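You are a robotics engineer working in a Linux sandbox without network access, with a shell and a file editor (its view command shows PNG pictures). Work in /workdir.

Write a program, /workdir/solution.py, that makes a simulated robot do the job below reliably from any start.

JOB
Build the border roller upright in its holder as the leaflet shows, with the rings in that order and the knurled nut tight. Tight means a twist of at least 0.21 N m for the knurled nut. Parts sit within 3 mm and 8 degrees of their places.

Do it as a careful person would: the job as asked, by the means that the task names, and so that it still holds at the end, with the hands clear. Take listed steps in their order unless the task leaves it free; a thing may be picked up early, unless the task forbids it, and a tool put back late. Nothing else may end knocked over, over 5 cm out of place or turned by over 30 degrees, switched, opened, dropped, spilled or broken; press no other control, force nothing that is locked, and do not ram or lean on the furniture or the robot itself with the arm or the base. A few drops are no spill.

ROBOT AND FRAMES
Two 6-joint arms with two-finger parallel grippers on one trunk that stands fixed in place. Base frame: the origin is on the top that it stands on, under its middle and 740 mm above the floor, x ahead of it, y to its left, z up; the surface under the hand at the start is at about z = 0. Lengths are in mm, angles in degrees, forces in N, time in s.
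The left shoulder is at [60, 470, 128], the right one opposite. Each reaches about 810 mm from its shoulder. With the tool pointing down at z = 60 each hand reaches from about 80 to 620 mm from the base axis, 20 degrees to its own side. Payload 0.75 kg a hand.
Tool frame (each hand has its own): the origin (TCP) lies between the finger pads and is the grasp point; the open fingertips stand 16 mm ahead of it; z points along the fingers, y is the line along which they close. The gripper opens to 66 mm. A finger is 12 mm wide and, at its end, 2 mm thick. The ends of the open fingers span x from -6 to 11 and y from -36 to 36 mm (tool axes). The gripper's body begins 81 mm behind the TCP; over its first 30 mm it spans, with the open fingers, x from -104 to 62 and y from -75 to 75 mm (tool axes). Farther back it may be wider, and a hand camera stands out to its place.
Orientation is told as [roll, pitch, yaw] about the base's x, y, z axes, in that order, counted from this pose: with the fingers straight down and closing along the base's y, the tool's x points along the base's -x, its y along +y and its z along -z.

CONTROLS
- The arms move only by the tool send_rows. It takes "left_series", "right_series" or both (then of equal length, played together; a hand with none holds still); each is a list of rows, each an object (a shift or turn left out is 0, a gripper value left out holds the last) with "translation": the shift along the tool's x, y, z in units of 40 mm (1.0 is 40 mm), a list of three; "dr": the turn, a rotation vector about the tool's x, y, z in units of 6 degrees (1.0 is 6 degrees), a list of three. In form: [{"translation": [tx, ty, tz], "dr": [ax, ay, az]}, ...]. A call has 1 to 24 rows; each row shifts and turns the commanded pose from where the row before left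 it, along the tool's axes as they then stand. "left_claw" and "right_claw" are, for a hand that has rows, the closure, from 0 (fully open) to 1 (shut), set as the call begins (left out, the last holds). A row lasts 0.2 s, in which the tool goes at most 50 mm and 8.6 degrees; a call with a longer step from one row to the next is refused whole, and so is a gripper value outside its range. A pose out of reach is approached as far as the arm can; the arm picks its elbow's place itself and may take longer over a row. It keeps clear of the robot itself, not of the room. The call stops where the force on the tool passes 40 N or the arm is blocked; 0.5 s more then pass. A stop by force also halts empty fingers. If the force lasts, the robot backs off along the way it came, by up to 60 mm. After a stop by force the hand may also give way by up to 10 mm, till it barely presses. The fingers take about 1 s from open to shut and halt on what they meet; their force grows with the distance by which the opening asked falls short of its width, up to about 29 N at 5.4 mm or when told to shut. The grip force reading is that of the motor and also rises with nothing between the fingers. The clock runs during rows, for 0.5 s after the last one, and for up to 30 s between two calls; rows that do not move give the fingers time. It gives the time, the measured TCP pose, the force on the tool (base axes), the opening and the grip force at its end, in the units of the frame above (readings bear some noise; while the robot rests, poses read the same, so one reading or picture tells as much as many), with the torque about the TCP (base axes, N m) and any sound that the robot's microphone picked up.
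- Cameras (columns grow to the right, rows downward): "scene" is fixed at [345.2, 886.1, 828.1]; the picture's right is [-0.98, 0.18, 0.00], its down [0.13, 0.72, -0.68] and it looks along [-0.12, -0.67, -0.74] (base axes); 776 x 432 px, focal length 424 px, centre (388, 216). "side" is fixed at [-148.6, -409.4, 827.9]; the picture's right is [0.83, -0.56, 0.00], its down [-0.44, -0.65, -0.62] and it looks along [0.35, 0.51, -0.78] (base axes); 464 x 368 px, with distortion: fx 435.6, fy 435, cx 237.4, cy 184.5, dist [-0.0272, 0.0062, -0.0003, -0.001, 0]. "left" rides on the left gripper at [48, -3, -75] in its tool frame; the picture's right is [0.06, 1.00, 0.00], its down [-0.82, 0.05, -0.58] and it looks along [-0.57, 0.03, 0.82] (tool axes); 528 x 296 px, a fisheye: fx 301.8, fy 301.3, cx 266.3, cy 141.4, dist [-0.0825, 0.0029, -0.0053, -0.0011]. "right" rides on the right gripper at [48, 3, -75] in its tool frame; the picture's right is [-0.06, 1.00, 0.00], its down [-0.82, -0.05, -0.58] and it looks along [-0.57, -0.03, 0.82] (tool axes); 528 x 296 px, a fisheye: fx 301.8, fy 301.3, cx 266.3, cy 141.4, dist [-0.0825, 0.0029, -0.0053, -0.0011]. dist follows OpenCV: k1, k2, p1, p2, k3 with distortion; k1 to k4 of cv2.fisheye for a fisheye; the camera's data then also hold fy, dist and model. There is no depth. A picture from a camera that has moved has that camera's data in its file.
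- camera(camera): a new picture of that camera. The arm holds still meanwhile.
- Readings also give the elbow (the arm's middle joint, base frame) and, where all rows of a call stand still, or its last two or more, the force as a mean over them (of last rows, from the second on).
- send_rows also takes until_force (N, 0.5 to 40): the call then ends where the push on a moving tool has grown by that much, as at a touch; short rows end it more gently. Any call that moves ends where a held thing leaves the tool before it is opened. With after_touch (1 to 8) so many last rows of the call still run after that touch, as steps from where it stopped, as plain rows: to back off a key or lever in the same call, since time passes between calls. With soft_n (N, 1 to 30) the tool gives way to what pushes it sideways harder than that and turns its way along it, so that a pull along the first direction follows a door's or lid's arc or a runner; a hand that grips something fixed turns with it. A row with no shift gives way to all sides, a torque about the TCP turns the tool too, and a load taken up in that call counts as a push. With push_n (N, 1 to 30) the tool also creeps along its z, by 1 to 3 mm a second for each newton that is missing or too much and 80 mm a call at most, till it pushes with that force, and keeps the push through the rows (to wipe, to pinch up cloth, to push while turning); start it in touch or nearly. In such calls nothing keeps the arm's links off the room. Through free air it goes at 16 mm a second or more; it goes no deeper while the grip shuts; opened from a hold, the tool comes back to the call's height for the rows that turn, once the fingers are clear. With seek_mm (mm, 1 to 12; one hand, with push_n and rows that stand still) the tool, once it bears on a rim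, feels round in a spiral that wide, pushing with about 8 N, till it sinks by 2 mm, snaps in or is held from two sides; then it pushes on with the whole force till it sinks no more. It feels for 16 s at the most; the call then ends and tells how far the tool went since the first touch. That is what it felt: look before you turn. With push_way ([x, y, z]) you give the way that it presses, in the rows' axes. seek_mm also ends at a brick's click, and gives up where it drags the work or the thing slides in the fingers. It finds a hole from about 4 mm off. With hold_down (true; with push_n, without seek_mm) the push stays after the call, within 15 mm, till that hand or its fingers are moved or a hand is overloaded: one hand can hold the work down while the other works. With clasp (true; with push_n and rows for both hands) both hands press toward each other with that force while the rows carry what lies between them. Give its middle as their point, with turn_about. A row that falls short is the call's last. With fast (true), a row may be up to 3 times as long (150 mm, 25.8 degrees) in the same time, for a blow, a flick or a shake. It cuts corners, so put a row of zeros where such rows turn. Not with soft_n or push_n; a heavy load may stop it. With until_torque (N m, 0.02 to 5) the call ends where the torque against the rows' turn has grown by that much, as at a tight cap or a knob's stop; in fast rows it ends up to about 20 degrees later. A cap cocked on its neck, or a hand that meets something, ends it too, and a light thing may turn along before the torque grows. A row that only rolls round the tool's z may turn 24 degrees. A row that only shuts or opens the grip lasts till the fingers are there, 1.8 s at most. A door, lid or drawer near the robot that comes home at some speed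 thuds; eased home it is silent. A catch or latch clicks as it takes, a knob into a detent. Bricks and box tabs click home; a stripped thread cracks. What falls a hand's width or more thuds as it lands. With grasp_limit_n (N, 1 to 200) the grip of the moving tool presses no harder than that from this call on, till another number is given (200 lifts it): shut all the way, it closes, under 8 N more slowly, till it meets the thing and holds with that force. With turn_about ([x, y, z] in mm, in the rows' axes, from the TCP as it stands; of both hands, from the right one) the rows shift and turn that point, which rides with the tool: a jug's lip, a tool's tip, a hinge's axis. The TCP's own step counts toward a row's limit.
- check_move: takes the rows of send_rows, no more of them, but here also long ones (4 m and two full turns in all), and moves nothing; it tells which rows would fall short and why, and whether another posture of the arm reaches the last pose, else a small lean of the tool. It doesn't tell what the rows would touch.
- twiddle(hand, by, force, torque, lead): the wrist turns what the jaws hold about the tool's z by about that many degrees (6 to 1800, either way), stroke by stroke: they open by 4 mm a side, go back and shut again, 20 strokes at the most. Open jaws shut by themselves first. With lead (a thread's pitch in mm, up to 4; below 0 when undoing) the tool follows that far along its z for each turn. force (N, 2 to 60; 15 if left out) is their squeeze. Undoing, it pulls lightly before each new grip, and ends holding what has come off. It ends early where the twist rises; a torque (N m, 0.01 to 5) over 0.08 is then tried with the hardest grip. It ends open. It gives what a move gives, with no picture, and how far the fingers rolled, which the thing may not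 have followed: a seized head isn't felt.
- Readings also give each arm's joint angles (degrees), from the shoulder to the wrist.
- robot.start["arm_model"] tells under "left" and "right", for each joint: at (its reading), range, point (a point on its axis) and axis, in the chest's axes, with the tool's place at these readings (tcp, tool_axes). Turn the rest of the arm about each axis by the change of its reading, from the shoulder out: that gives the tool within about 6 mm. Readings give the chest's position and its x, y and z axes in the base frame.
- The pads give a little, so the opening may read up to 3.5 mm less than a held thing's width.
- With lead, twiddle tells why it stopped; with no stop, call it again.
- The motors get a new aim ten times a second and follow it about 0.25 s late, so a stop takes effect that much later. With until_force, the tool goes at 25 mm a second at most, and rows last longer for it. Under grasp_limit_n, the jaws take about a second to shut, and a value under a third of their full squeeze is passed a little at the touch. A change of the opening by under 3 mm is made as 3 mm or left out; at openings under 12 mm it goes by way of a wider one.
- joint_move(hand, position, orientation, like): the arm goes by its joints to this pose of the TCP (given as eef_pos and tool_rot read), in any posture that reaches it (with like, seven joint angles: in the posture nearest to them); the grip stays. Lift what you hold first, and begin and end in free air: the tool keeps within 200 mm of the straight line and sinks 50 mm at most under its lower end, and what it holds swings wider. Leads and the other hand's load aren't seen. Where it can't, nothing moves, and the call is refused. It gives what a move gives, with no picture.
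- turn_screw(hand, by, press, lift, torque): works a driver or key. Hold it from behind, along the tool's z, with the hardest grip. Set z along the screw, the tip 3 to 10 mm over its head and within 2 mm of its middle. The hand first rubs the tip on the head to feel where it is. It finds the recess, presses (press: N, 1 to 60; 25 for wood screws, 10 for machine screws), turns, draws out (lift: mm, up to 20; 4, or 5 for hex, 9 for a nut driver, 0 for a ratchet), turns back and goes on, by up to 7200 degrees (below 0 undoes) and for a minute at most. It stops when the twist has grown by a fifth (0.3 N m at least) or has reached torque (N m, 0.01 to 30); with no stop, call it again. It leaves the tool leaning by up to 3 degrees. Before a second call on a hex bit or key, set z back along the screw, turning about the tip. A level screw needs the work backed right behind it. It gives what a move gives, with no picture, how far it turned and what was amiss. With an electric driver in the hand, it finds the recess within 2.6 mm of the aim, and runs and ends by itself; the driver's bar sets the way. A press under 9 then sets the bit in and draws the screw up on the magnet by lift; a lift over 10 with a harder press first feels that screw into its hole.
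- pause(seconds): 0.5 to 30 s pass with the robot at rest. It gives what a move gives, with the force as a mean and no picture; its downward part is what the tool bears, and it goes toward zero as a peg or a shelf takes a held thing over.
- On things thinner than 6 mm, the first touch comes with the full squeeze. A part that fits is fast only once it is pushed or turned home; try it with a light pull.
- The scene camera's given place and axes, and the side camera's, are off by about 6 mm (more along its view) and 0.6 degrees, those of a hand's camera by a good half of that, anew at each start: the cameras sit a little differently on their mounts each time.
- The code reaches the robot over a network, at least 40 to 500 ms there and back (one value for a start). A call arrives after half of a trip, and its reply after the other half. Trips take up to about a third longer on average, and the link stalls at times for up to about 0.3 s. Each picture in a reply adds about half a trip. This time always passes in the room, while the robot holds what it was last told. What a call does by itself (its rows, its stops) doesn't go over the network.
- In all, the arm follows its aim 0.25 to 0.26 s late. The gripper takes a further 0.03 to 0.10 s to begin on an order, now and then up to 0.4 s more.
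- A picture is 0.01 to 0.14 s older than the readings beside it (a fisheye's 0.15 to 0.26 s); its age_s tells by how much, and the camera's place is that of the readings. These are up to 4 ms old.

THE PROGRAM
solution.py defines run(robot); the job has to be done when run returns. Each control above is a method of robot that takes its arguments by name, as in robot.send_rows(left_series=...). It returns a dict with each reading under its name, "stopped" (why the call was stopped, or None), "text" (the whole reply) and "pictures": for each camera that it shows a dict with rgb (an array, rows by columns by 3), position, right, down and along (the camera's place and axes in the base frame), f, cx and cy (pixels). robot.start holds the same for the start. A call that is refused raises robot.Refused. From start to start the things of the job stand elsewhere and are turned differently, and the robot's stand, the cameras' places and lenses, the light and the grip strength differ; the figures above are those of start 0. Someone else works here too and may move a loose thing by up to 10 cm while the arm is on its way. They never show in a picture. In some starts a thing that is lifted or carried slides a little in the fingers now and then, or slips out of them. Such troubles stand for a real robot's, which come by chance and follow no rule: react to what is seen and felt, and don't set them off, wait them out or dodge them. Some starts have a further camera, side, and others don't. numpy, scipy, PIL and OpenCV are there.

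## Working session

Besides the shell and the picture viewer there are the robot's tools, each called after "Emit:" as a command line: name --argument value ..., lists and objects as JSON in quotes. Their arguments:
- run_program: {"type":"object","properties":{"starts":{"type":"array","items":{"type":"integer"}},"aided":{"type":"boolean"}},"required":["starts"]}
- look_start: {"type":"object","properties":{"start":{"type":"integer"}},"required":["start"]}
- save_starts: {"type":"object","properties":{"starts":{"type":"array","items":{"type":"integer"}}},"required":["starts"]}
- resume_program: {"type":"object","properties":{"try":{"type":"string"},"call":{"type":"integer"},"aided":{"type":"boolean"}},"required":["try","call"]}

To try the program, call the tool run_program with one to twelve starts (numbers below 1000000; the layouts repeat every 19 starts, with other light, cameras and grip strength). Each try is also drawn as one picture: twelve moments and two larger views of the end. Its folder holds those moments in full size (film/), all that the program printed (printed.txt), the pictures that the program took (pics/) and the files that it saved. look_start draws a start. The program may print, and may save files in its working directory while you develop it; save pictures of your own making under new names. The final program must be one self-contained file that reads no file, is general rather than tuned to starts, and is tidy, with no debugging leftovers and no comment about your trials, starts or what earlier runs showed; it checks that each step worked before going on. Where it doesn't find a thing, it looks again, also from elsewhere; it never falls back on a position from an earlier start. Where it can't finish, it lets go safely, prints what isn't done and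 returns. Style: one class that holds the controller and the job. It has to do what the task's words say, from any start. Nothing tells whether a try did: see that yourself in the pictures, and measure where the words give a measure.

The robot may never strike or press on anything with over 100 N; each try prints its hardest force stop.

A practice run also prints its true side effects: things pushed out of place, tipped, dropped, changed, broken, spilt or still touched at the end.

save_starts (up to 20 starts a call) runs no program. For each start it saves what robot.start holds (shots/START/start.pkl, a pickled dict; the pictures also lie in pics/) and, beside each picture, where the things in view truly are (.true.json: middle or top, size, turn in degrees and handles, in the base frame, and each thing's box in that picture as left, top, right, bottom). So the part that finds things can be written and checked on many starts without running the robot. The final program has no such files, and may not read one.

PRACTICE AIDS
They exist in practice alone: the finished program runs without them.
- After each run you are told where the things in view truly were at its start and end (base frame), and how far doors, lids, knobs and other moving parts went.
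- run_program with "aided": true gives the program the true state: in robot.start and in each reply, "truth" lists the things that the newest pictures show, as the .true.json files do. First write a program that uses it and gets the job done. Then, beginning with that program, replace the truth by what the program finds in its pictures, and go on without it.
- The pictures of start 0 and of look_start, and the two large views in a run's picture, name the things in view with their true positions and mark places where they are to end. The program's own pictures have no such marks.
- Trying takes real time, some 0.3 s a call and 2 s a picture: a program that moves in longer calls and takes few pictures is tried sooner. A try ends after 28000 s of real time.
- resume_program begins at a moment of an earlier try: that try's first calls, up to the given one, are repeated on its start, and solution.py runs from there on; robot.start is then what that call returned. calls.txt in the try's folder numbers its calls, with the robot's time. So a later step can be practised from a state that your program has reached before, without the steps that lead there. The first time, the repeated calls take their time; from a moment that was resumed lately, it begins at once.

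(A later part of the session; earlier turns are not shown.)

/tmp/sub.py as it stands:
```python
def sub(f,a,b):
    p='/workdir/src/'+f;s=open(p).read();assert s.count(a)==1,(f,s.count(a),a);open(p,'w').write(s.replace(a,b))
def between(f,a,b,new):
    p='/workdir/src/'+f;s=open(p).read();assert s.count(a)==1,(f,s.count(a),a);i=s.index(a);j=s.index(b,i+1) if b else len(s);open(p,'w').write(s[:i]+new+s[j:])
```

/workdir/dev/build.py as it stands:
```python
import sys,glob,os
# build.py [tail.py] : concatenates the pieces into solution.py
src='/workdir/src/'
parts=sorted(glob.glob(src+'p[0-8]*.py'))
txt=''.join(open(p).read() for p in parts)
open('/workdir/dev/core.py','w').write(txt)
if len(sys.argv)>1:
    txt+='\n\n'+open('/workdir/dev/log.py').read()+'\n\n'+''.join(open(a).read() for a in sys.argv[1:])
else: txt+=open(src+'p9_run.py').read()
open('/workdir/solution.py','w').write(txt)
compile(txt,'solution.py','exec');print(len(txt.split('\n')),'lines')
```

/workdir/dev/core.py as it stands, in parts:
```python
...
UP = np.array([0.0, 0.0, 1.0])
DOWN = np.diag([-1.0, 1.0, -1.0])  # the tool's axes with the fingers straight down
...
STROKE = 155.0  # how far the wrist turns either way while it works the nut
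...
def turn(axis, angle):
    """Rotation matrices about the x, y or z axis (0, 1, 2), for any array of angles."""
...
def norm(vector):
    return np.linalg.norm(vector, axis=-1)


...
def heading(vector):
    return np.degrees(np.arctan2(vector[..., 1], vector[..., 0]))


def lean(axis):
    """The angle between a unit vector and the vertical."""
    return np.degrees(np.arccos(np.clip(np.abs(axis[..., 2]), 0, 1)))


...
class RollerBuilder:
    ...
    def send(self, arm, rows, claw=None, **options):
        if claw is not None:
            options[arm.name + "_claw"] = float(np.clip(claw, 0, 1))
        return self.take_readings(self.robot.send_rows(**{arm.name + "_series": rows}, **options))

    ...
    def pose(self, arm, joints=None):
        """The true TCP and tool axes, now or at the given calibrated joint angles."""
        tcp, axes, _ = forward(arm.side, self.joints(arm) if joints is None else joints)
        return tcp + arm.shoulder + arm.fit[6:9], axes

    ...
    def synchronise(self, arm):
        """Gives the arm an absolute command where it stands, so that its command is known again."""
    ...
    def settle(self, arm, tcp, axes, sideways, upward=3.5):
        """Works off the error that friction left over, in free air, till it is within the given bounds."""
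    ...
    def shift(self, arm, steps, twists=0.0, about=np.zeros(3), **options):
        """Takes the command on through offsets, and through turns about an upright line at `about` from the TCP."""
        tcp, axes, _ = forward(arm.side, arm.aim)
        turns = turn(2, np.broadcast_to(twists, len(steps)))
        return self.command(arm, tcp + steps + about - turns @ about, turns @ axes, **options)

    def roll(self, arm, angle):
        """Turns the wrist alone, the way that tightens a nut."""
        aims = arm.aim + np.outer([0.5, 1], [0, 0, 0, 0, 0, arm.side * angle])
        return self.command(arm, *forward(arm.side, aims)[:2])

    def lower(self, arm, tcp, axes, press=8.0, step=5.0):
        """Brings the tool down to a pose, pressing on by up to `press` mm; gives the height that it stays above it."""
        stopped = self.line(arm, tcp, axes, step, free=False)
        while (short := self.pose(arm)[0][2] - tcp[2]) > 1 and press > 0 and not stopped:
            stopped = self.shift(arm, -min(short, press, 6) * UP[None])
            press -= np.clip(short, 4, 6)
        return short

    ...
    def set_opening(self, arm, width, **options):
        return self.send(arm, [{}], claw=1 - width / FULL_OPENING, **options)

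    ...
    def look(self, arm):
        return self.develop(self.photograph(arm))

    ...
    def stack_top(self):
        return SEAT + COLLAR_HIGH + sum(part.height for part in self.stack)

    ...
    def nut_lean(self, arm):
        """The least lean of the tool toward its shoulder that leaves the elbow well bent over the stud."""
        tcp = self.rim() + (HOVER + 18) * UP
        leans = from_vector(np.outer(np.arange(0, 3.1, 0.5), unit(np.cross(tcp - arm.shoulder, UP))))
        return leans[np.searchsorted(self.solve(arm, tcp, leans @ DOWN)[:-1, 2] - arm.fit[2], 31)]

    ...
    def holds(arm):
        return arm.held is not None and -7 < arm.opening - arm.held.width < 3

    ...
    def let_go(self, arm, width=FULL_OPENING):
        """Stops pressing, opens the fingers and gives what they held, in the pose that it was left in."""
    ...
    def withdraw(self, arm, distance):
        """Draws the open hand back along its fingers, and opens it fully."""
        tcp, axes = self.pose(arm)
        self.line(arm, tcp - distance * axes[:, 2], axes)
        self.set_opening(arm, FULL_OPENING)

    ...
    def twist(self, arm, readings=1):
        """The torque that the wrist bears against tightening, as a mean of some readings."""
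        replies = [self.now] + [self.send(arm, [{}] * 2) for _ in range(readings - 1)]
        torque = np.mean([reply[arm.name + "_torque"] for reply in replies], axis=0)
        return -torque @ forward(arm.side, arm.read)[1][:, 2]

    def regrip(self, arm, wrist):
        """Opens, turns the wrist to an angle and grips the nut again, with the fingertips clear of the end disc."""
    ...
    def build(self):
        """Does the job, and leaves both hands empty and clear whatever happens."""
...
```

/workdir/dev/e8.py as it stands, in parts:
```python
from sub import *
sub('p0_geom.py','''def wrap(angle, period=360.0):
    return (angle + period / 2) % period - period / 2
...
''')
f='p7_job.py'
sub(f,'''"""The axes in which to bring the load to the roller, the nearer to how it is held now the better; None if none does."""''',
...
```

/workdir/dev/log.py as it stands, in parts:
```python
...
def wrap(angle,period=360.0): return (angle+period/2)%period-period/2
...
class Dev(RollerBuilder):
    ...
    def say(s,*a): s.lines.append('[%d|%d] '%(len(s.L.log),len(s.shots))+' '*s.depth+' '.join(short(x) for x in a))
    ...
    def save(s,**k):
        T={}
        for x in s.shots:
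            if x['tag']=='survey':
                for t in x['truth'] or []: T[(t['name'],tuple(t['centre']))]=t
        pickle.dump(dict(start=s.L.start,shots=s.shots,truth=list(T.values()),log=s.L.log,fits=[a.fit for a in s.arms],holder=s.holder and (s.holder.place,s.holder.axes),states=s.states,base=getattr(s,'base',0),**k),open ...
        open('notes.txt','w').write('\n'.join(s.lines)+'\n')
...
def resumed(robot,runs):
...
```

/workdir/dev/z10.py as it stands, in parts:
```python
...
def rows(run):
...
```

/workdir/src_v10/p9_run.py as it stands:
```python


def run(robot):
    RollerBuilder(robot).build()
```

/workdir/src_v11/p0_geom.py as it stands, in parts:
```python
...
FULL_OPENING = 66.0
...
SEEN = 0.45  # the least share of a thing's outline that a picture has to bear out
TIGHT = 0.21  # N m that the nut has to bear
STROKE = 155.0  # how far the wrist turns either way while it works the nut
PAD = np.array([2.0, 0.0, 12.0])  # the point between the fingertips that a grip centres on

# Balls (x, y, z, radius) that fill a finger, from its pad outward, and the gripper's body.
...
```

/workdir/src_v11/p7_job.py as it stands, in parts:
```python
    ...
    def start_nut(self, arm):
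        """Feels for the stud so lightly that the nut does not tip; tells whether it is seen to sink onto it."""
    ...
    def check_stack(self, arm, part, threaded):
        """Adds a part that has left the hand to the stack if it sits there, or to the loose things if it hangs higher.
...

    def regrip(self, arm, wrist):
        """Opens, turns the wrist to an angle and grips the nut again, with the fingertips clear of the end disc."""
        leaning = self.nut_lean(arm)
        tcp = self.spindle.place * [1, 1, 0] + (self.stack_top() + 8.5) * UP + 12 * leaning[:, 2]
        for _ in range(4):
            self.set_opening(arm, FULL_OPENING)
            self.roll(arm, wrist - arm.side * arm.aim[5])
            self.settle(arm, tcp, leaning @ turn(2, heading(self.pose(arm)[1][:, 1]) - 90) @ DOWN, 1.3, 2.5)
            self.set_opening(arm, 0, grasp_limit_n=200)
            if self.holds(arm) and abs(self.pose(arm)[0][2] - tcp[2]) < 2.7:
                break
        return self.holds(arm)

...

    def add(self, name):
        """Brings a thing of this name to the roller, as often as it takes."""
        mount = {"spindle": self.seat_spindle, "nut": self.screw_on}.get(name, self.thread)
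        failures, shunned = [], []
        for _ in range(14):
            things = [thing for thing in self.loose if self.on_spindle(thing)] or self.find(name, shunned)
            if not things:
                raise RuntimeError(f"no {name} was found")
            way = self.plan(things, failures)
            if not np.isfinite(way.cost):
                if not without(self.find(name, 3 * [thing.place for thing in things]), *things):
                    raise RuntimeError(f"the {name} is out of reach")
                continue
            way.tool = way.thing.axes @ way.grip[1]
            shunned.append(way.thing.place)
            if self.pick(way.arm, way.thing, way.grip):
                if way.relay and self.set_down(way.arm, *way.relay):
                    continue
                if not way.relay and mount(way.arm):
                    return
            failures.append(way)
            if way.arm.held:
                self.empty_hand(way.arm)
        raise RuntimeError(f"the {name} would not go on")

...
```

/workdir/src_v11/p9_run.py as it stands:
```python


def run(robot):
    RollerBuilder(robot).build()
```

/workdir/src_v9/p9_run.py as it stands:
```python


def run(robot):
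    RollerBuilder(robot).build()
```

```bash
cd /workdir/dev; cat > t18.py <<'E'
def run(robot):
    b=resumed(robot,[('043_start91',680),('043_start87',613)]);arm=[a for a in b.arms if a.held][0]
    b.set_opening(arm,66);b.synchronise(arm);b.look(arm)
    def T(n): return [t for t in b.L.truth if n in t['name']]
    st=dict(last=T('nut')[0]['yaw'],tot=0)
    def ang():
        y=T('nut')[0]['yaw'];st['tot']-=wrap(y-st['last']);st['last']=y;return st['tot']
    leaning=b.nut_lean(arm)
    def place(z):
        b.set_opening(arm,44);b.roll(arm,-100-arm.side*arm.aim[5])
        tcp=b.spindle.place*[1,1,0]+(z-12)*UP+12*leaning[:,2];ax=leaning@turn(2,heading(b.pose(arm)[1][:,1])-90)@DOWN
        b.settle(arm,tcp+(z<172)*(175-z)*UP,ax,0.8,2.5);return tcp,ax
    tcp,ax=place(175);s='touch '
    for i in range(8):
        b.shift(arm,-2*UP[None]);s+='%.1f/%d '%(b.pose(arm)[0][2],b.now[arm.name+'_ft_force'][2])
    print(s,'lean %.1f'%lean(leaning[:,2]));b.shift(arm,16*UP[None])
    for z in (177,175,173,168,177,165,176,174,172,168,177,175,173,176):
        tcp,ax=place(z)
        if z<172: b.shift(arm,(z-178)*UP[None])
        b.set_opening(arm,0,grasp_limit_n=200);b.send(arm,[{}]*2)
        s='z%d is %.1f op %.1f | '%(z,b.pose(arm)[0][2],arm.opening)
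        for i in range(6):
            b.roll(arm,2.5);s+='%d:%d '%(ang(),100*b.twist(arm,3))
        print(s,'z %.1f'%b.pose(arm)[0][2])
        if z<172: b.set_opening(arm,44);b.shift(arm,(178-z)*UP[None])
    b.set_opening(arm,66);b.save()
E
python3 build.py t18.py
```

```text
1888 lines
```

Emit:
resume_program --try "043_start91" --call 680 --aided true

```text
start 91: the program ran to its end; ended at 1357 s after 390 calls; force stops 0; side effects: none; picture: runs/044_start91/film.png
truly, at the start (base frame, mm): spindle middle [343.0, -85.0, 79.0], turned 5.0 degrees; end disc middle [139.0, -38.0, 5.0], turned 13.0 degrees; dot ring middle [268.0, 329.0, 8.0], turned -163.0 degrees; spacer middle [348.0, -146.0, 5.0], turned 56.0 degrees; diamond ring middle [172.0, -235.0, 8.0], turned 65.0 degrees; spacer middle [146.0, 278.0, 5.0], turned -153.0 degrees; bar ring middle [339.0, 68.0, 8.0], turned -90.0 degrees; spacer middle [199.0, 476.0, 5.0], turned -99.0 degrees; cross ring middle [184.0, 171.0, 8.0], turned -119.0 degrees; end disc middle [325.0, -300.0, 5.0], turned -3.0 degrees; knurled nut middle [268.0, -94.0, 6.0], turned 88.0 degrees; spindle block middle [310.0, 200.0, 16.0], turned -90.0 degrees; leaflet middle [520.0, -27.0, 133.0], turned -96.0 degrees; sealed dye bottle middle [600.0, -350.0, 55.0], turned -93.0 degrees; sealed dye bottle middle [588.0, -415.0, 55.0], turned -92.0 degrees
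truly, at the end (base frame, mm): spindle middle [230.0, 50.0, 89.0], turned -3.0 degrees; end disc middle [230.0, 50.0, 45.0], turned -4.0 degrees; dot ring middle [230.0, 50.0, 58.0], turned 175.0 degrees; spacer middle [230.0, 50.0, 96.0], turned 176.0 degrees; diamond ring middle [230.0, 50.0, 83.0], turned 176.0 degrees; spacer middle [230.0, 50.0, 71.0], turned 175.0 degrees; bar ring middle [230.0, 50.0, 109.0], turned -94.0 degrees; spacer middle [230.0, 50.0, 122.0], turned 175.0 degrees; cross ring middle [230.0, 50.0, 135.0], turned -96.0 degrees; end disc middle [230.0, 50.0, 148.0], turned 85.0 degrees; knurled nut middle [230.0, 50.0, 159.0], turned 142.0 degrees; spindle block middle [310.0, 200.0, 16.0], turned -90.0 degrees; leaflet middle [520.0, -27.0, 133.0], turned -96.0 degrees
touch 173.5/6 171.4/6 171.2/5 171.2/8 171.2/10 171.2/10 171.3/11 170.7/11  lean 3.0
z177 is 175.8 op 31.0 | 0:21 3:11 4:23 6:22 9:20 11:26  z 175.6
z175 is 185.7 op 0.0 | 8:1 8:2 8:3 8:3 8:3 8:1  z 187.5
z173 is 173.4 op 30.7 | 9:3 10:13 10:18 11:22 12:33 12:29  z 174.6
z168 is 170.6 op 31.0 | 13:12 14:24 17:15 19:19 22:8 23:21  z 170.7
z177 is 175.8 op 30.7 | 24:9 27:12 29:10 31:13 33:18 36:7  z 175.6
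z165 is 171.5 op 31.4 | 35:7 36:12 36:17 36:20 36:22 36:25  z 171.3
z176 is 174.4 op 31.2 | 37:23 37:19 37:8 37:12 37:17 39:12  z 173.9
z174 is 173.9 op 31.2 | 39:23 39:16 39:11 39:12 39:15 39:19  z 175.3
z172 is 174.3 op 31.2 | 39:29 40:20 40:20 40:15 39:10 39:15  z 174.5
z168 is 170.4 op 31.4 | 39:18 42:13 44:21 46:11 48:23 51:25  z 170.2
z177 is 177.8 op 30.7 | 50:5 51:26 51:31 51:35 51:29 51:28  z 178.9
z175 is 173.4 op 30.7 | 52:18 52:20 54:22 54:28 54:30 55:28  z 173.2
z173 is 174.1 op 31.0 | 55:15 54:11 55:18 55:23 56:28 56:30  z 175.4
z176 is 175.7 op 30.7 | 56:14 58:13 58:15 58:21 59:10 61:12  z 175.4
```

```bash
cd /workdir/dev; cat > t19.py <<'E'
def run(robot):
    b=resumed(robot,[('043_start91',680),('043_start87',613)]);arm=[a for a in b.arms if a.held][0]
    b.set_opening(arm,66);b.synchronise(arm);b.look(arm)
    def T(n): return [t for t in b.L.truth if n in t['name']]
    st=dict(last=T('nut')[0]['yaw'],tot=0)
    def ang():
        y=T('nut')[0]['yaw'];st['tot']-=wrap(y-st['last']);st['last']=y;return st['tot']
    s=''
    for k in range(40):
        if not b.regrip(arm,-STROKE): s+='nogrip ';continue
        p0=b.pose(arm)[0];w=arm.opening;a=ang();moving=[];most=0
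        for i in range(45):
            b.roll(arm,5);tw=b.twist(arm,2);a1=ang();w=max(w,arm.opening);most=max(most,tw)
            if a1-a>=4 and i: moving.append(tw)
            a=a1
            if arm.opening<w-0.75 or norm((b.pose(arm)[0]-p0)[:2])>3: break
        s+='%d:%d'%(a,100*most)+('(%dx%d) '%(len(moving),100*np.median(moving)) if moving else ' ')
    print(s);print([l for l in b.lines if '!!' in l][:3])
    b.set_opening(arm,66);b.save()
E
python3 build.py t19.py
```

```text
1881 lines
```

Emit:
resume_program --try "043_start87" --call 613 --aided true

```text
start 87: the program ran to its end; ended at 1603 s after 671 calls; force stops 0; side effects: none; picture: runs/045_start87/film.png
truly, at the start (base frame, mm): spindle middle [218.0, 251.0, 79.0], turned -52.0 degrees; end disc middle [269.0, 78.0, 5.0], turned 80.0 degrees; dot ring middle [297.0, 202.0, 8.0], turned 148.0 degrees; spacer middle [281.0, 1.0, 5.0], turned -88.0 degrees; diamond ring middle [190.0, -89.0, 8.0], turned 100.0 degrees; spacer middle [109.0, 195.0, 5.0], turned 176.0 degrees; bar ring middle [324.0, -214.0, 8.0], turned -11.0 degrees; spacer middle [233.0, 400.0, 5.0], turned 169.0 degrees; cross ring middle [62.0, 111.0, 8.0], turned 158.0 degrees; end disc middle [126.0, 18.0, 5.0], turned -160.0 degrees; knurled nut middle [198.0, -218.0, 6.0], turned 174.0 degrees; leaflet middle [480.0, 105.0, 133.0], turned -90.0 degrees; spindle block middle [260.0, 300.0, 16.0], turned -90.0 degrees; sealed dye bottle middle [550.0, -250.0, 55.0], turned -93.0 degrees; sealed dye bottle middle [538.0, -315.0, 55.0], turned -92.0 degrees; sealed dye bottle middle [550.0, -380.0, 55.0], turned -84.0 degrees
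truly, at the end (base frame, mm): spindle middle [180.0, 150.0, 89.0], turned -90.0 degrees; end disc middle [180.0, 150.0, 44.0], turned 90.0 degrees; dot ring middle [180.0, 150.0, 57.0], turned 89.0 degrees; spacer middle [181.0, 150.0, 70.0], turned -91.0 degrees; diamond ring middle [180.0, 150.0, 83.0], turned 90.0 degrees; spacer middle [180.0, 150.0, 96.0], turned 179.0 degrees; bar ring middle [180.0, 150.0, 109.0], turned 89.0 degrees; spacer middle [180.0, 150.0, 122.0], turned 88.0 degrees; cross ring middle [180.0, 150.0, 135.0], turned 178.0 degrees; end disc middle [180.0, 150.0, 148.0], turned 177.0 degrees; knurled nut middle [180.0, 150.0, 159.0], turned -151.0 degrees; spindle block middle [261.0, 301.0, 16.0], turned -90.0 degrees; leaflet middle [480.0, 105.0, 133.0], turned -90.0 degrees; sealed dye bottle middle [538.0, -445.0, 55.0], turned -99.0 degrees; sealed dye bottle middle [550.0, -380.0, 55.0], turned -84.0 degrees; sealed dye bottle middle [538.0, -315.0, 55.0], turned -92.0 degrees
4:37 6:36 13:34(1x34) 15:38 12:31 23:42 23:37 22:48 27:34 26:43 29:38 27:49 32:38 31:45 32:44 32:27 35:44 39:40 36:44 44:43 45:34 43:39 116:46(11x36) 115:32 111:39 116:32 112:45 115:35 113:47 116:37 115:40 115:39 112:44 115:32 113:42 112:42 112:42 116:37 113:40 112:45 
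['[373|1] !! send_rows stopped in row 2 (left hand): the held thing left the tool; the commanded pose is now the measured one stopped in row 2 (left hand): the held thing left the tool; the commanded pose is now the measured one']
```

Emit:
resume_program --try "043_start91" --call 680 --aided true

```text
start 91: the program ran to its end; ended at 1800 s after 821 calls; force stops 0; side effects: none; picture: runs/046_start91/film.png
truly, at the start (base frame, mm): spindle middle [343.0, -85.0, 79.0], turned 5.0 degrees; end disc middle [139.0, -38.0, 5.0], turned 13.0 degrees; dot ring middle [268.0, 329.0, 8.0], turned -163.0 degrees; spacer middle [348.0, -146.0, 5.0], turned 56.0 degrees; diamond ring middle [172.0, -235.0, 8.0], turned 65.0 degrees; spacer middle [146.0, 278.0, 5.0], turned -153.0 degrees; bar ring middle [339.0, 68.0, 8.0], turned -90.0 degrees; spacer middle [199.0, 476.0, 5.0], turned -99.0 degrees; cross ring middle [184.0, 171.0, 8.0], turned -119.0 degrees; end disc middle [325.0, -300.0, 5.0], turned -3.0 degrees; knurled nut middle [268.0, -94.0, 6.0], turned 88.0 degrees; spindle block middle [310.0, 200.0, 16.0], turned -90.0 degrees; leaflet middle [520.0, -27.0, 133.0], turned -96.0 degrees; sealed dye bottle middle [600.0, -350.0, 55.0], turned -93.0 degrees; sealed dye bottle middle [588.0, -415.0, 55.0], turned -92.0 degrees
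truly, at the end (base frame, mm): spindle middle [230.0, 50.0, 89.0], turned -3.0 degrees; end disc middle [230.0, 50.0, 45.0], turned -4.0 degrees; dot ring middle [230.0, 50.0, 58.0], turned 175.0 degrees; spacer middle [230.0, 50.0, 96.0], turned 176.0 degrees; diamond ring middle [230.0, 50.0, 83.0], turned 176.0 degrees; spacer middle [230.0, 50.0, 71.0], turned 175.0 degrees; bar ring middle [230.0, 50.0, 109.0], turned -94.0 degrees; spacer middle [230.0, 50.0, 122.0], turned 175.0 degrees; cross ring middle [230.0, 50.0, 135.0], turned -95.0 degrees; end disc middle [230.0, 50.0, 148.0], turned 85.0 degrees; knurled nut middle [230.0, 50.0, 159.0], turned 139.0 degrees; spindle block middle [310.0, 200.0, 16.0], turned -90.0 degrees; leaflet middle [520.0, -27.0, 133.0], turned -96.0 degrees
33:34(4x12) 30:36 56:23(3x12) 57:36 56:37 64:32(1x26) 61:30 64:37 64:29 64:33 64:32 64:31 64:34 64:27 64:33 63:33 64:37 64:31 63:33 64:30 64:31 64:32 64:31 64:32 64:35 64:33 64:32 64:28 64:34 64:33 64:33 63:37 64:32 64:34 64:35 64:30 64:35 63:38 64:36 64:37 
['[148|1] !! send_rows stopped in row 2 (right hand): the held thing left the tool; the commanded pose is now the measured one stopped in row 2 (right hand): the held thing left the tool; the commanded pose is now the measured one']
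```

```bash
cd /workdir/dev; cat > t20.py <<'E'
METHODS=__METHODS__
def run(robot):
    b=resumed(robot,[('043_start91',680),('043_start87',613)]);arm=[a for a in b.arms if a.held][0]
    b.set_opening(arm,66);b.synchronise(arm);b.look(arm)
    def T(n): return [t for t in b.L.truth if n in t['name']]
    st=dict(last=T('nut')[0]['yaw'],tot=-64 if arm.name=='right' else -115)
    def ang():
        y=T('nut')[0]['yaw'];st['tot']-=wrap(y-st['last']);st['last']=y;return st['tot']
    def roll(a):
        while abs(a)>1e-6:
            d=np.clip(a,-90,90);b.roll(arm,d);ang();a-=d
    G={}
    def regrip(w=-STROKE): b.regrip(arm,w);G.update(p=b.pose(arm)[0],w=arm.opening)
    def slipped():
        G['w']=max(G['w'],arm.opening);return arm.opening<G['w']-0.75 or norm((b.pose(arm)[0]-G['p'])[:2])>3 or arm.side*arm.aim[5]>STROKE
    def load(limit=0.2,step=4):
        for i in range(60):
            roll(step)
            if slipped(): regrip();return
            if b.twist(arm)>limit-0.03 and b.twist(arm,2)>limit: return
    def reset():
        for _ in range(5):
            if ang()<-165: break
            regrip(STROKE);roll(max(-175-ang(),-170))
        regrip();roll(20);load()
    def rock(back): roll(-back);load()
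    def wiggle(r,tw=0):
        sh=np.sin(np.linspace(0,np.pi,12));b.shift(arm,turn(2,np.linspace(0,720,12))[...,0]*r*sh[:,None]);load()
    def bob(d): b.shift(arm,np.outer([d,d,-d,-d,0],UP));load()
    def press(d):
        leaning=b.nut_lean(arm);b.set_opening(arm,42);b.roll(arm,-100-arm.side*arm.aim[5])
        tcp=b.spindle.place*[1,1,0]+162*UP+12*leaning[:,2];b.settle(arm,tcp,leaning@turn(2,heading(b.pose(arm)[1][:,1])-90)@DOWN,1.0,2.5)
        b.shift(arm,-d*UP[None]);b.set_opening(arm,0,grasp_limit_n=200);G.update(p=b.pose(arm)[0],w=arm.opening)
        for i in range(25):
            roll(8)
            if slipped(): break
        b.set_opening(arm,42);b.shift(arm,d*UP[None])
    for name,arg,n in METHODS:
        reset();s='%s%d from %d: '%(name,arg,ang());c0=len(b.L.log)
        for k in range(n):
            locals()[name](arg);s+='%d '%ang()
            if ang()>-3: break
        print(s,'calls',len(b.L.log)-c0)
    b.set_opening(arm,66);b.save()
E
sed "s/__METHODS__/[(m,a,n) for _ in range(2) for m,a,n in (('rock',12,14),('rock',24,14),('wiggle',5,14),('bob',6,14),('press',14,4))]/" t20.py > t20a.py; python3 build.py t20a.py
```

```text
1906 lines
```

Emit:
resume_program --try "043_start91" --call 680 --aided true

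```text
start 91: the program ran to its end; ended at 2262 s after 1162 calls; force stops 0; side effects: none; picture: runs/047_start91/film.png
truly, at the start (base frame, mm): spindle middle [343.0, -85.0, 79.0], turned 5.0 degrees; end disc middle [139.0, -38.0, 5.0], turned 13.0 degrees; dot ring middle [268.0, 329.0, 8.0], turned -163.0 degrees; spacer middle [348.0, -146.0, 5.0], turned 56.0 degrees; diamond ring middle [172.0, -235.0, 8.0], turned 65.0 degrees; spacer middle [146.0, 278.0, 5.0], turned -153.0 degrees; bar ring middle [339.0, 68.0, 8.0], turned -90.0 degrees; spacer middle [199.0, 476.0, 5.0], turned -99.0 degrees; cross ring middle [184.0, 171.0, 8.0], turned -119.0 degrees; end disc middle [325.0, -300.0, 5.0], turned -3.0 degrees; knurled nut middle [268.0, -94.0, 6.0], turned 88.0 degrees; spindle block middle [310.0, 200.0, 16.0], turned -90.0 degrees; leaflet middle [520.0, -27.0, 133.0], turned -96.0 degrees; sealed dye bottle middle [600.0, -350.0, 55.0], turned -93.0 degrees; sealed dye bottle middle [588.0, -415.0, 55.0], turned -92.0 degrees
truly, at the end (base frame, mm): spindle middle [230.0, 50.0, 89.0], turned -2.0 degrees; end disc middle [230.0, 50.0, 45.0], turned -4.0 degrees; dot ring middle [230.0, 50.0, 58.0], turned 176.0 degrees; spacer middle [230.0, 50.0, 96.0], turned 177.0 degrees; diamond ring middle [230.0, 50.0, 83.0], turned 177.0 degrees; spacer middle [230.0, 50.0, 71.0], turned 175.0 degrees; bar ring middle [230.0, 50.0, 109.0], turned -93.0 degrees; spacer middle [230.0, 50.0, 122.0], turned 175.0 degrees; cross ring middle [230.0, 50.0, 135.0], turned -95.0 degrees; end disc middle [230.0, 50.0, 148.0], turned 88.0 degrees; knurled nut middle [230.0, 50.0, 159.0], turned 140.0 degrees; spindle block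 middle [310.0, 200.0, 16.0], turned -90.0 degrees; leaflet middle [520.0, -27.0, 133.0], turned -96.0 degrees
rock12 from -139: -136 -136 -135 -132 -132 -132 -132 -132 -132 -125 -125 -125 -124 -121  calls 78
rock24 from -139: -157 -139 -147 -140 -140 -148 -152 -125 -129 -140 -143 -147 -136 -140  calls 141
wiggle5 from -144: -137 -133 -129 -125 -122 -118 -113 -113 -114 -111 -93 -76 -73 -70  calls 62
bob6 from -141: -138 -135 -133 -133 -129 -107 -95 -91 -90 -89 -91 -89 -88 -87  calls 79
press14 from -140: -2  calls 33
rock12 from -110: -98 -80 -80 -77 -71 -68 -54 -55 -53 -59 -41 -40 -37 -37  calls 97
rock24 from -91: -108 -116 -123 -124 -112 -124 -136 -124 -112 -121 -125 -104 -106 -80  calls 122
wiggle5 from -144: -137 -133 -129 -126 -122 -118 -117 -112 -115 -101 -98 -92 -89 -86  calls 58
bob6 from -147: -143 -138 -138 -136 -133 -130 -127 -130 -126 -125 -128 -124 -116 -105  calls 112
press14 from -124: -57 -1  calls 48
```

```bash
cd /workdir; python3 - <<'E'
import sys;sys.path.insert(0,'/workdir/dev')
from z10 import *
R=rows('047_start91');a0=R[-1]['a']
s=''
for r in R[-50:]:
    s+=('%d:%d/%.1f/%.0f '%(r['a']-a0,100*r['tw'],r['op'],r['p'][2]) if r['op']<35 else '\n' if not s.endswith('\n') else '')
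print(s)
E
grep -n "def settle" -A 22 src/p3_motion.py
```

```text
-123:21/31.2/168 
-123:4/31.2/166 -117:20/31.2/166 -110:9/31.0/166 -103:21/31.0/166 -96:13/30.7/166 -88:15/30.7/166 -82:26/30.7/166 -73:14/30.7/166 -65:12/30.7/166 -59:21/30.7/166 -59:24/30.7/166 -59:14/30.7/166 -59:29/30.7/166 -59:23/30.7/166 -56:9/30.2/166 
-57:0/30.7/165 -51:21/30.7/165 -44:24/30.7/165 -36:21/30.7/165 -29:22/30.7/165 -22:32/30.7/165 -14:21/30.7/165 -7:35/30.7/165 1:31/30.7/165 2:58/30.7/164 1:49/30.7/165 1:45/30.7/165 1:45/30.7/165 1:27/30.7/165 2:65/30.7/165 2:34/31.2/165 1:22/31.2/165 

117:    def settle(self, arm, tcp, axes, sideways, upward=3.5):
118-        """Works off the error that friction left over, in free air, till it is within the given bounds."""
119-        goal = self.solve(arm, tcp, axes)
120-        for _ in range(6):
121-            now = self.joints(arm)
122-            miss = self.pose(arm)[0] - tcp
123-            if norm(miss / [sideways, sideways, upward]) < 1 and np.abs(goal - now).max() < 1.2:
124-                return
125-            if self.follow(arm, np.where(np.abs(goal - now) > [0.06, 0.15, 0.12, 0.15, 0.15, 0.5], goal, now)[None]):
126-                return
127-
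128-    def shift(self, arm, steps, twists=0.0, about=np.zeros(3), **options):
129-        """Takes the command on through offsets, and through turns about an upright line at `about` from the TCP."""
130-        tcp, axes, _ = forward(arm.side, arm.aim)
131-        turns = turn(2, np.broadcast_to(twists, len(steps)))
132-        return self.command(arm, tcp + steps + about - turns @ about, turns @ axes, **options)
133-
134-    def roll(self, arm, angle):
135-        """Turns the wrist alone, the way that tightens a nut."""
136-        aims = arm.aim + np.outer([0.5, 1], [0, 0, 0, 0, 0, arm.side * angle])
137-        return self.command(arm, *forward(arm.side, aims)[:2])
138-
139-    def lower(self, arm, tcp, axes, press=8.0, step=5.0):
```

```bash
cd /workdir/dev; python3 - <<'E'
from sub import *
sub('p0_geom.py','''TIGHT = 0.21  # N m that the nut has to bear
''','''TIGHT = 0.21  # N m that the nut has to bear
SNUG, FIRM = 0.15, 0.42  # N m on the wrist once the nut meets the end disc, and once it is home
ON_DISC = 42.0  # the opening at which the fingertips stand on the end disc, beside the nut
''')
between('p7_job.py','    def regrip(self','    def add(self','''    def regrip(self, arm, wrist, press=0.0):
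        """Opens, turns the wrist to an angle and grips the nut again, clear of the end disc or `press` mm lower."""
        leaning = self.nut_lean(arm)
        tcp = self.spindle.place * [1, 1, 0] + (self.stack_top() + 8.5) * UP + 12 * leaning[:, 2]
        for _ in range(4):
            self.set_opening(arm, FULL_OPENING)
            self.roll(arm, wrist - arm.side * arm.aim[5])
            self.settle(arm, tcp, leaning @ turn(2, heading(self.pose(arm)[1][:, 1]) - 90) @ DOWN, 1.3, 2.5)
            if press:
                self.set_opening(arm, ON_DISC)
                self.shift(arm, (tcp[2] - press - self.pose(arm)[0][2]) * UP[None])
            self.set_opening(arm, 0, grasp_limit_n=200)
            if self.holds(arm) and (press or abs(self.pose(arm)[0][2] - tcp[2]) < 2.7):
                break
        return self.holds(arm)

    def stroke(self, arm, idle, goal):
        """Turns the nut till the wrist bears the twist `goal` or the pads slip; gives the most that it bore.

        `idle` gathers the readings of the freely running nut, which show the wrist's own friction.
        """
        width, middle, most = arm.opening, self.pose(arm)[0], 0.0
        while most < goal and (room := STROKE - arm.side * arm.aim[5]) > 4:
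            free = goal == SNUG and most < 0.1
            stopped = self.roll(arm, min(room, 40 if free else 5))
            reading, friction = self.twist(arm), np.median(idle)
            if reading > friction + max(goal - 0.12, 0.1):
                reading = self.twist(arm, 5)
            elif free:
                idle.append(reading)
            width, most = max(width, arm.opening), max(most, reading - friction)
            drifted = most > 0.12 and norm((self.pose(arm)[0] - middle)[:2]) > 3
            if stopped or drifted or arm.opening < width - 0.75:  # a hand that slipped on would drag the nut back
                break
        return most

    def run_down(self, arm, idle):
        """Turns the nut till it binds; gives how many strokes it ran free, or None if it does not bind."""
        for count in range(16):
            self.shift(arm, -2 * UP[None])
            if self.stroke(arm, idle, SNUG) >= SNUG:
                return count
            if not self.regrip(arm, -STROKE):
                break
        return None

    def drive_home(self, arm, idle):
        """Turns the nut on to its seat, till three grips in a row have met a firm stop at once.

        The end disc jams the nut well before that, so the fingertips press the disc down meanwhile.
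        """
        firm = 0
        for wrist, press in 4 * ((-STROKE, 14), (-100, 11), (-45, 17)):
            if self.regrip(arm, wrist, press):
                most = self.stroke(arm, idle, FIRM)
                firm = firm + (most >= FIRM) if arm.side * arm.aim[5] - wrist < 50 else 0
                self.set_opening(arm, ON_DISC)
            self.shift(arm, press * UP[None])
            if firm == 3:
                break

    def prove(self, arm, idle):
        """Twists the nut alone somewhat harder than is asked for; gives the most that it bore."""
        borne = 0.0
        for goal in TIGHT * np.linspace(1.4, 1.05, 8):
            if borne < goal and self.regrip(arm, -STROKE):
                borne = max(borne, self.stroke(arm, idle, goal))
        return borne

    def screw_on(self, arm):
        """Sets the nut on the stud and tightens it; tells whether it is seen to sit on the stack."""
        if not self.start_nut(arm):
            return False
        idle, borne = [0.04] * 3, 0.0
        free = self.run_down(arm, idle)
        for _ in range(2):
            if free is not None and free < 3:  # a nut that binds so soon sits askew on the thread
                for _ in range(free + 2):
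                    self.regrip(arm, STROKE)
                    self.roll(arm, -2 * STROKE)
                self.regrip(arm, -STROKE)
                free = self.run_down(arm, idle)
        if free is not None:
            self.drive_home(arm, idle)
            borne = self.prove(arm, idle)
        nut = self.let_go(arm)
        self.withdraw(arm, 12)
        if self.check_stack(arm, nut, borne > SNUG):
            if borne < TIGHT:
                raise RuntimeError(f"the nut was seen to bear only {borne:.2f} N m")
            return True
        if borne > SNUG:
            raise RuntimeError("the nut binds, but is not seen to sit on the end disc")
        return False

''')
E
grep -n -E "tighten|stroke|regrip" log.py | cut -c1-200
```

```text
75:trace('regrip',lambda s,*a:s.states.__setitem__(len(s.L.log),s.snapshot()),lambda s,r,m,arm,w:[r,s.pose(arm)[0]-s.holder.place,arm.opening,s.now[arm.name+'_gripper_force']])
76:for n in('stroke','tighten','screw_on','pick','set_down','empty_hand','seat_spindle','thread','lowest_reach'): trace(n)
```

```bash
cd /workdir/dev; sed -i "s/lambda s,r,m,arm,w:\[r,s.pose(arm)\[0\]-s.holder.place/lambda s,r,m,arm,w,*a:[r,s.pose(arm)[0]-s.holder.place/; s/for n in('stroke','tighten','screw_on'/for n in('stroke','run_down','drive_home','prove','screw_on'/" log.py; cat > t21.py <<'E'
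def run(robot):
    b=Dev(robot);st=dict(last=None,tot=0,p=0);roll=b.roll;stroke=b.stroke;prove=b.prove;regrip=b.regrip;S=[]
    def ang():
        T=[t for t in b.L.truth if 'nut' in t['name']]
        if T:
            y=T[0]['yaw'];st['tot']-=wrap(y-(y if st['last'] is None else st['last']));st['last']=y
        return st['tot']
    def r2(arm,a):
        o=roll(arm,a);ang();return o
    def g2(arm,w,p=0):
        st['p']=p;return regrip(arm,w,p)
    def s2(arm,idle,goal):
        w=arm.side*arm.aim[5];o=stroke(arm,idle,goal)
        if goal>SNUG or o>=SNUG: S.append((st['p'],ang(),o,arm.side*arm.aim[5]-w))
        return o
    def p2(arm,idle):
        o=prove(arm,idle);n=len(S);grip=b.now[arm.name+'_gripper_force'];end=ang()
        for w,p in ((-130,14),(-70,18),(-10,16),(-110,12)):
            if b.regrip(arm,w,p): b.stroke(arm,idle,0.6);b.set_opening(arm,ON_DISC)
            b.shift(arm,p*UP[None])
        b.regrip(arm,-STROKE)
        f=lambda s:'%s%d:%d/%d'%('p%d '%s[0] if s[0] else '',s[1]-end,100*s[2],s[3])
        b.say('NUT',arm.name,'grip %.0f'%grip,', '.join(map(f,S[:n])),'| after:',' '.join('%d:%d'%(s[1]-end,100*s[2]) for s in S[n:]));return o
    b.roll=r2;b.stroke=s2;b.prove=p2;b.regrip=g2
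    try: b.build()
    except Exception: b.say(traceback.format_exc());print('CRASH')
    b.save()
E
python3 build.py t21.py; awk 'length>120' ../src/*.py | wc -l
```

```text
1909 lines
0
```

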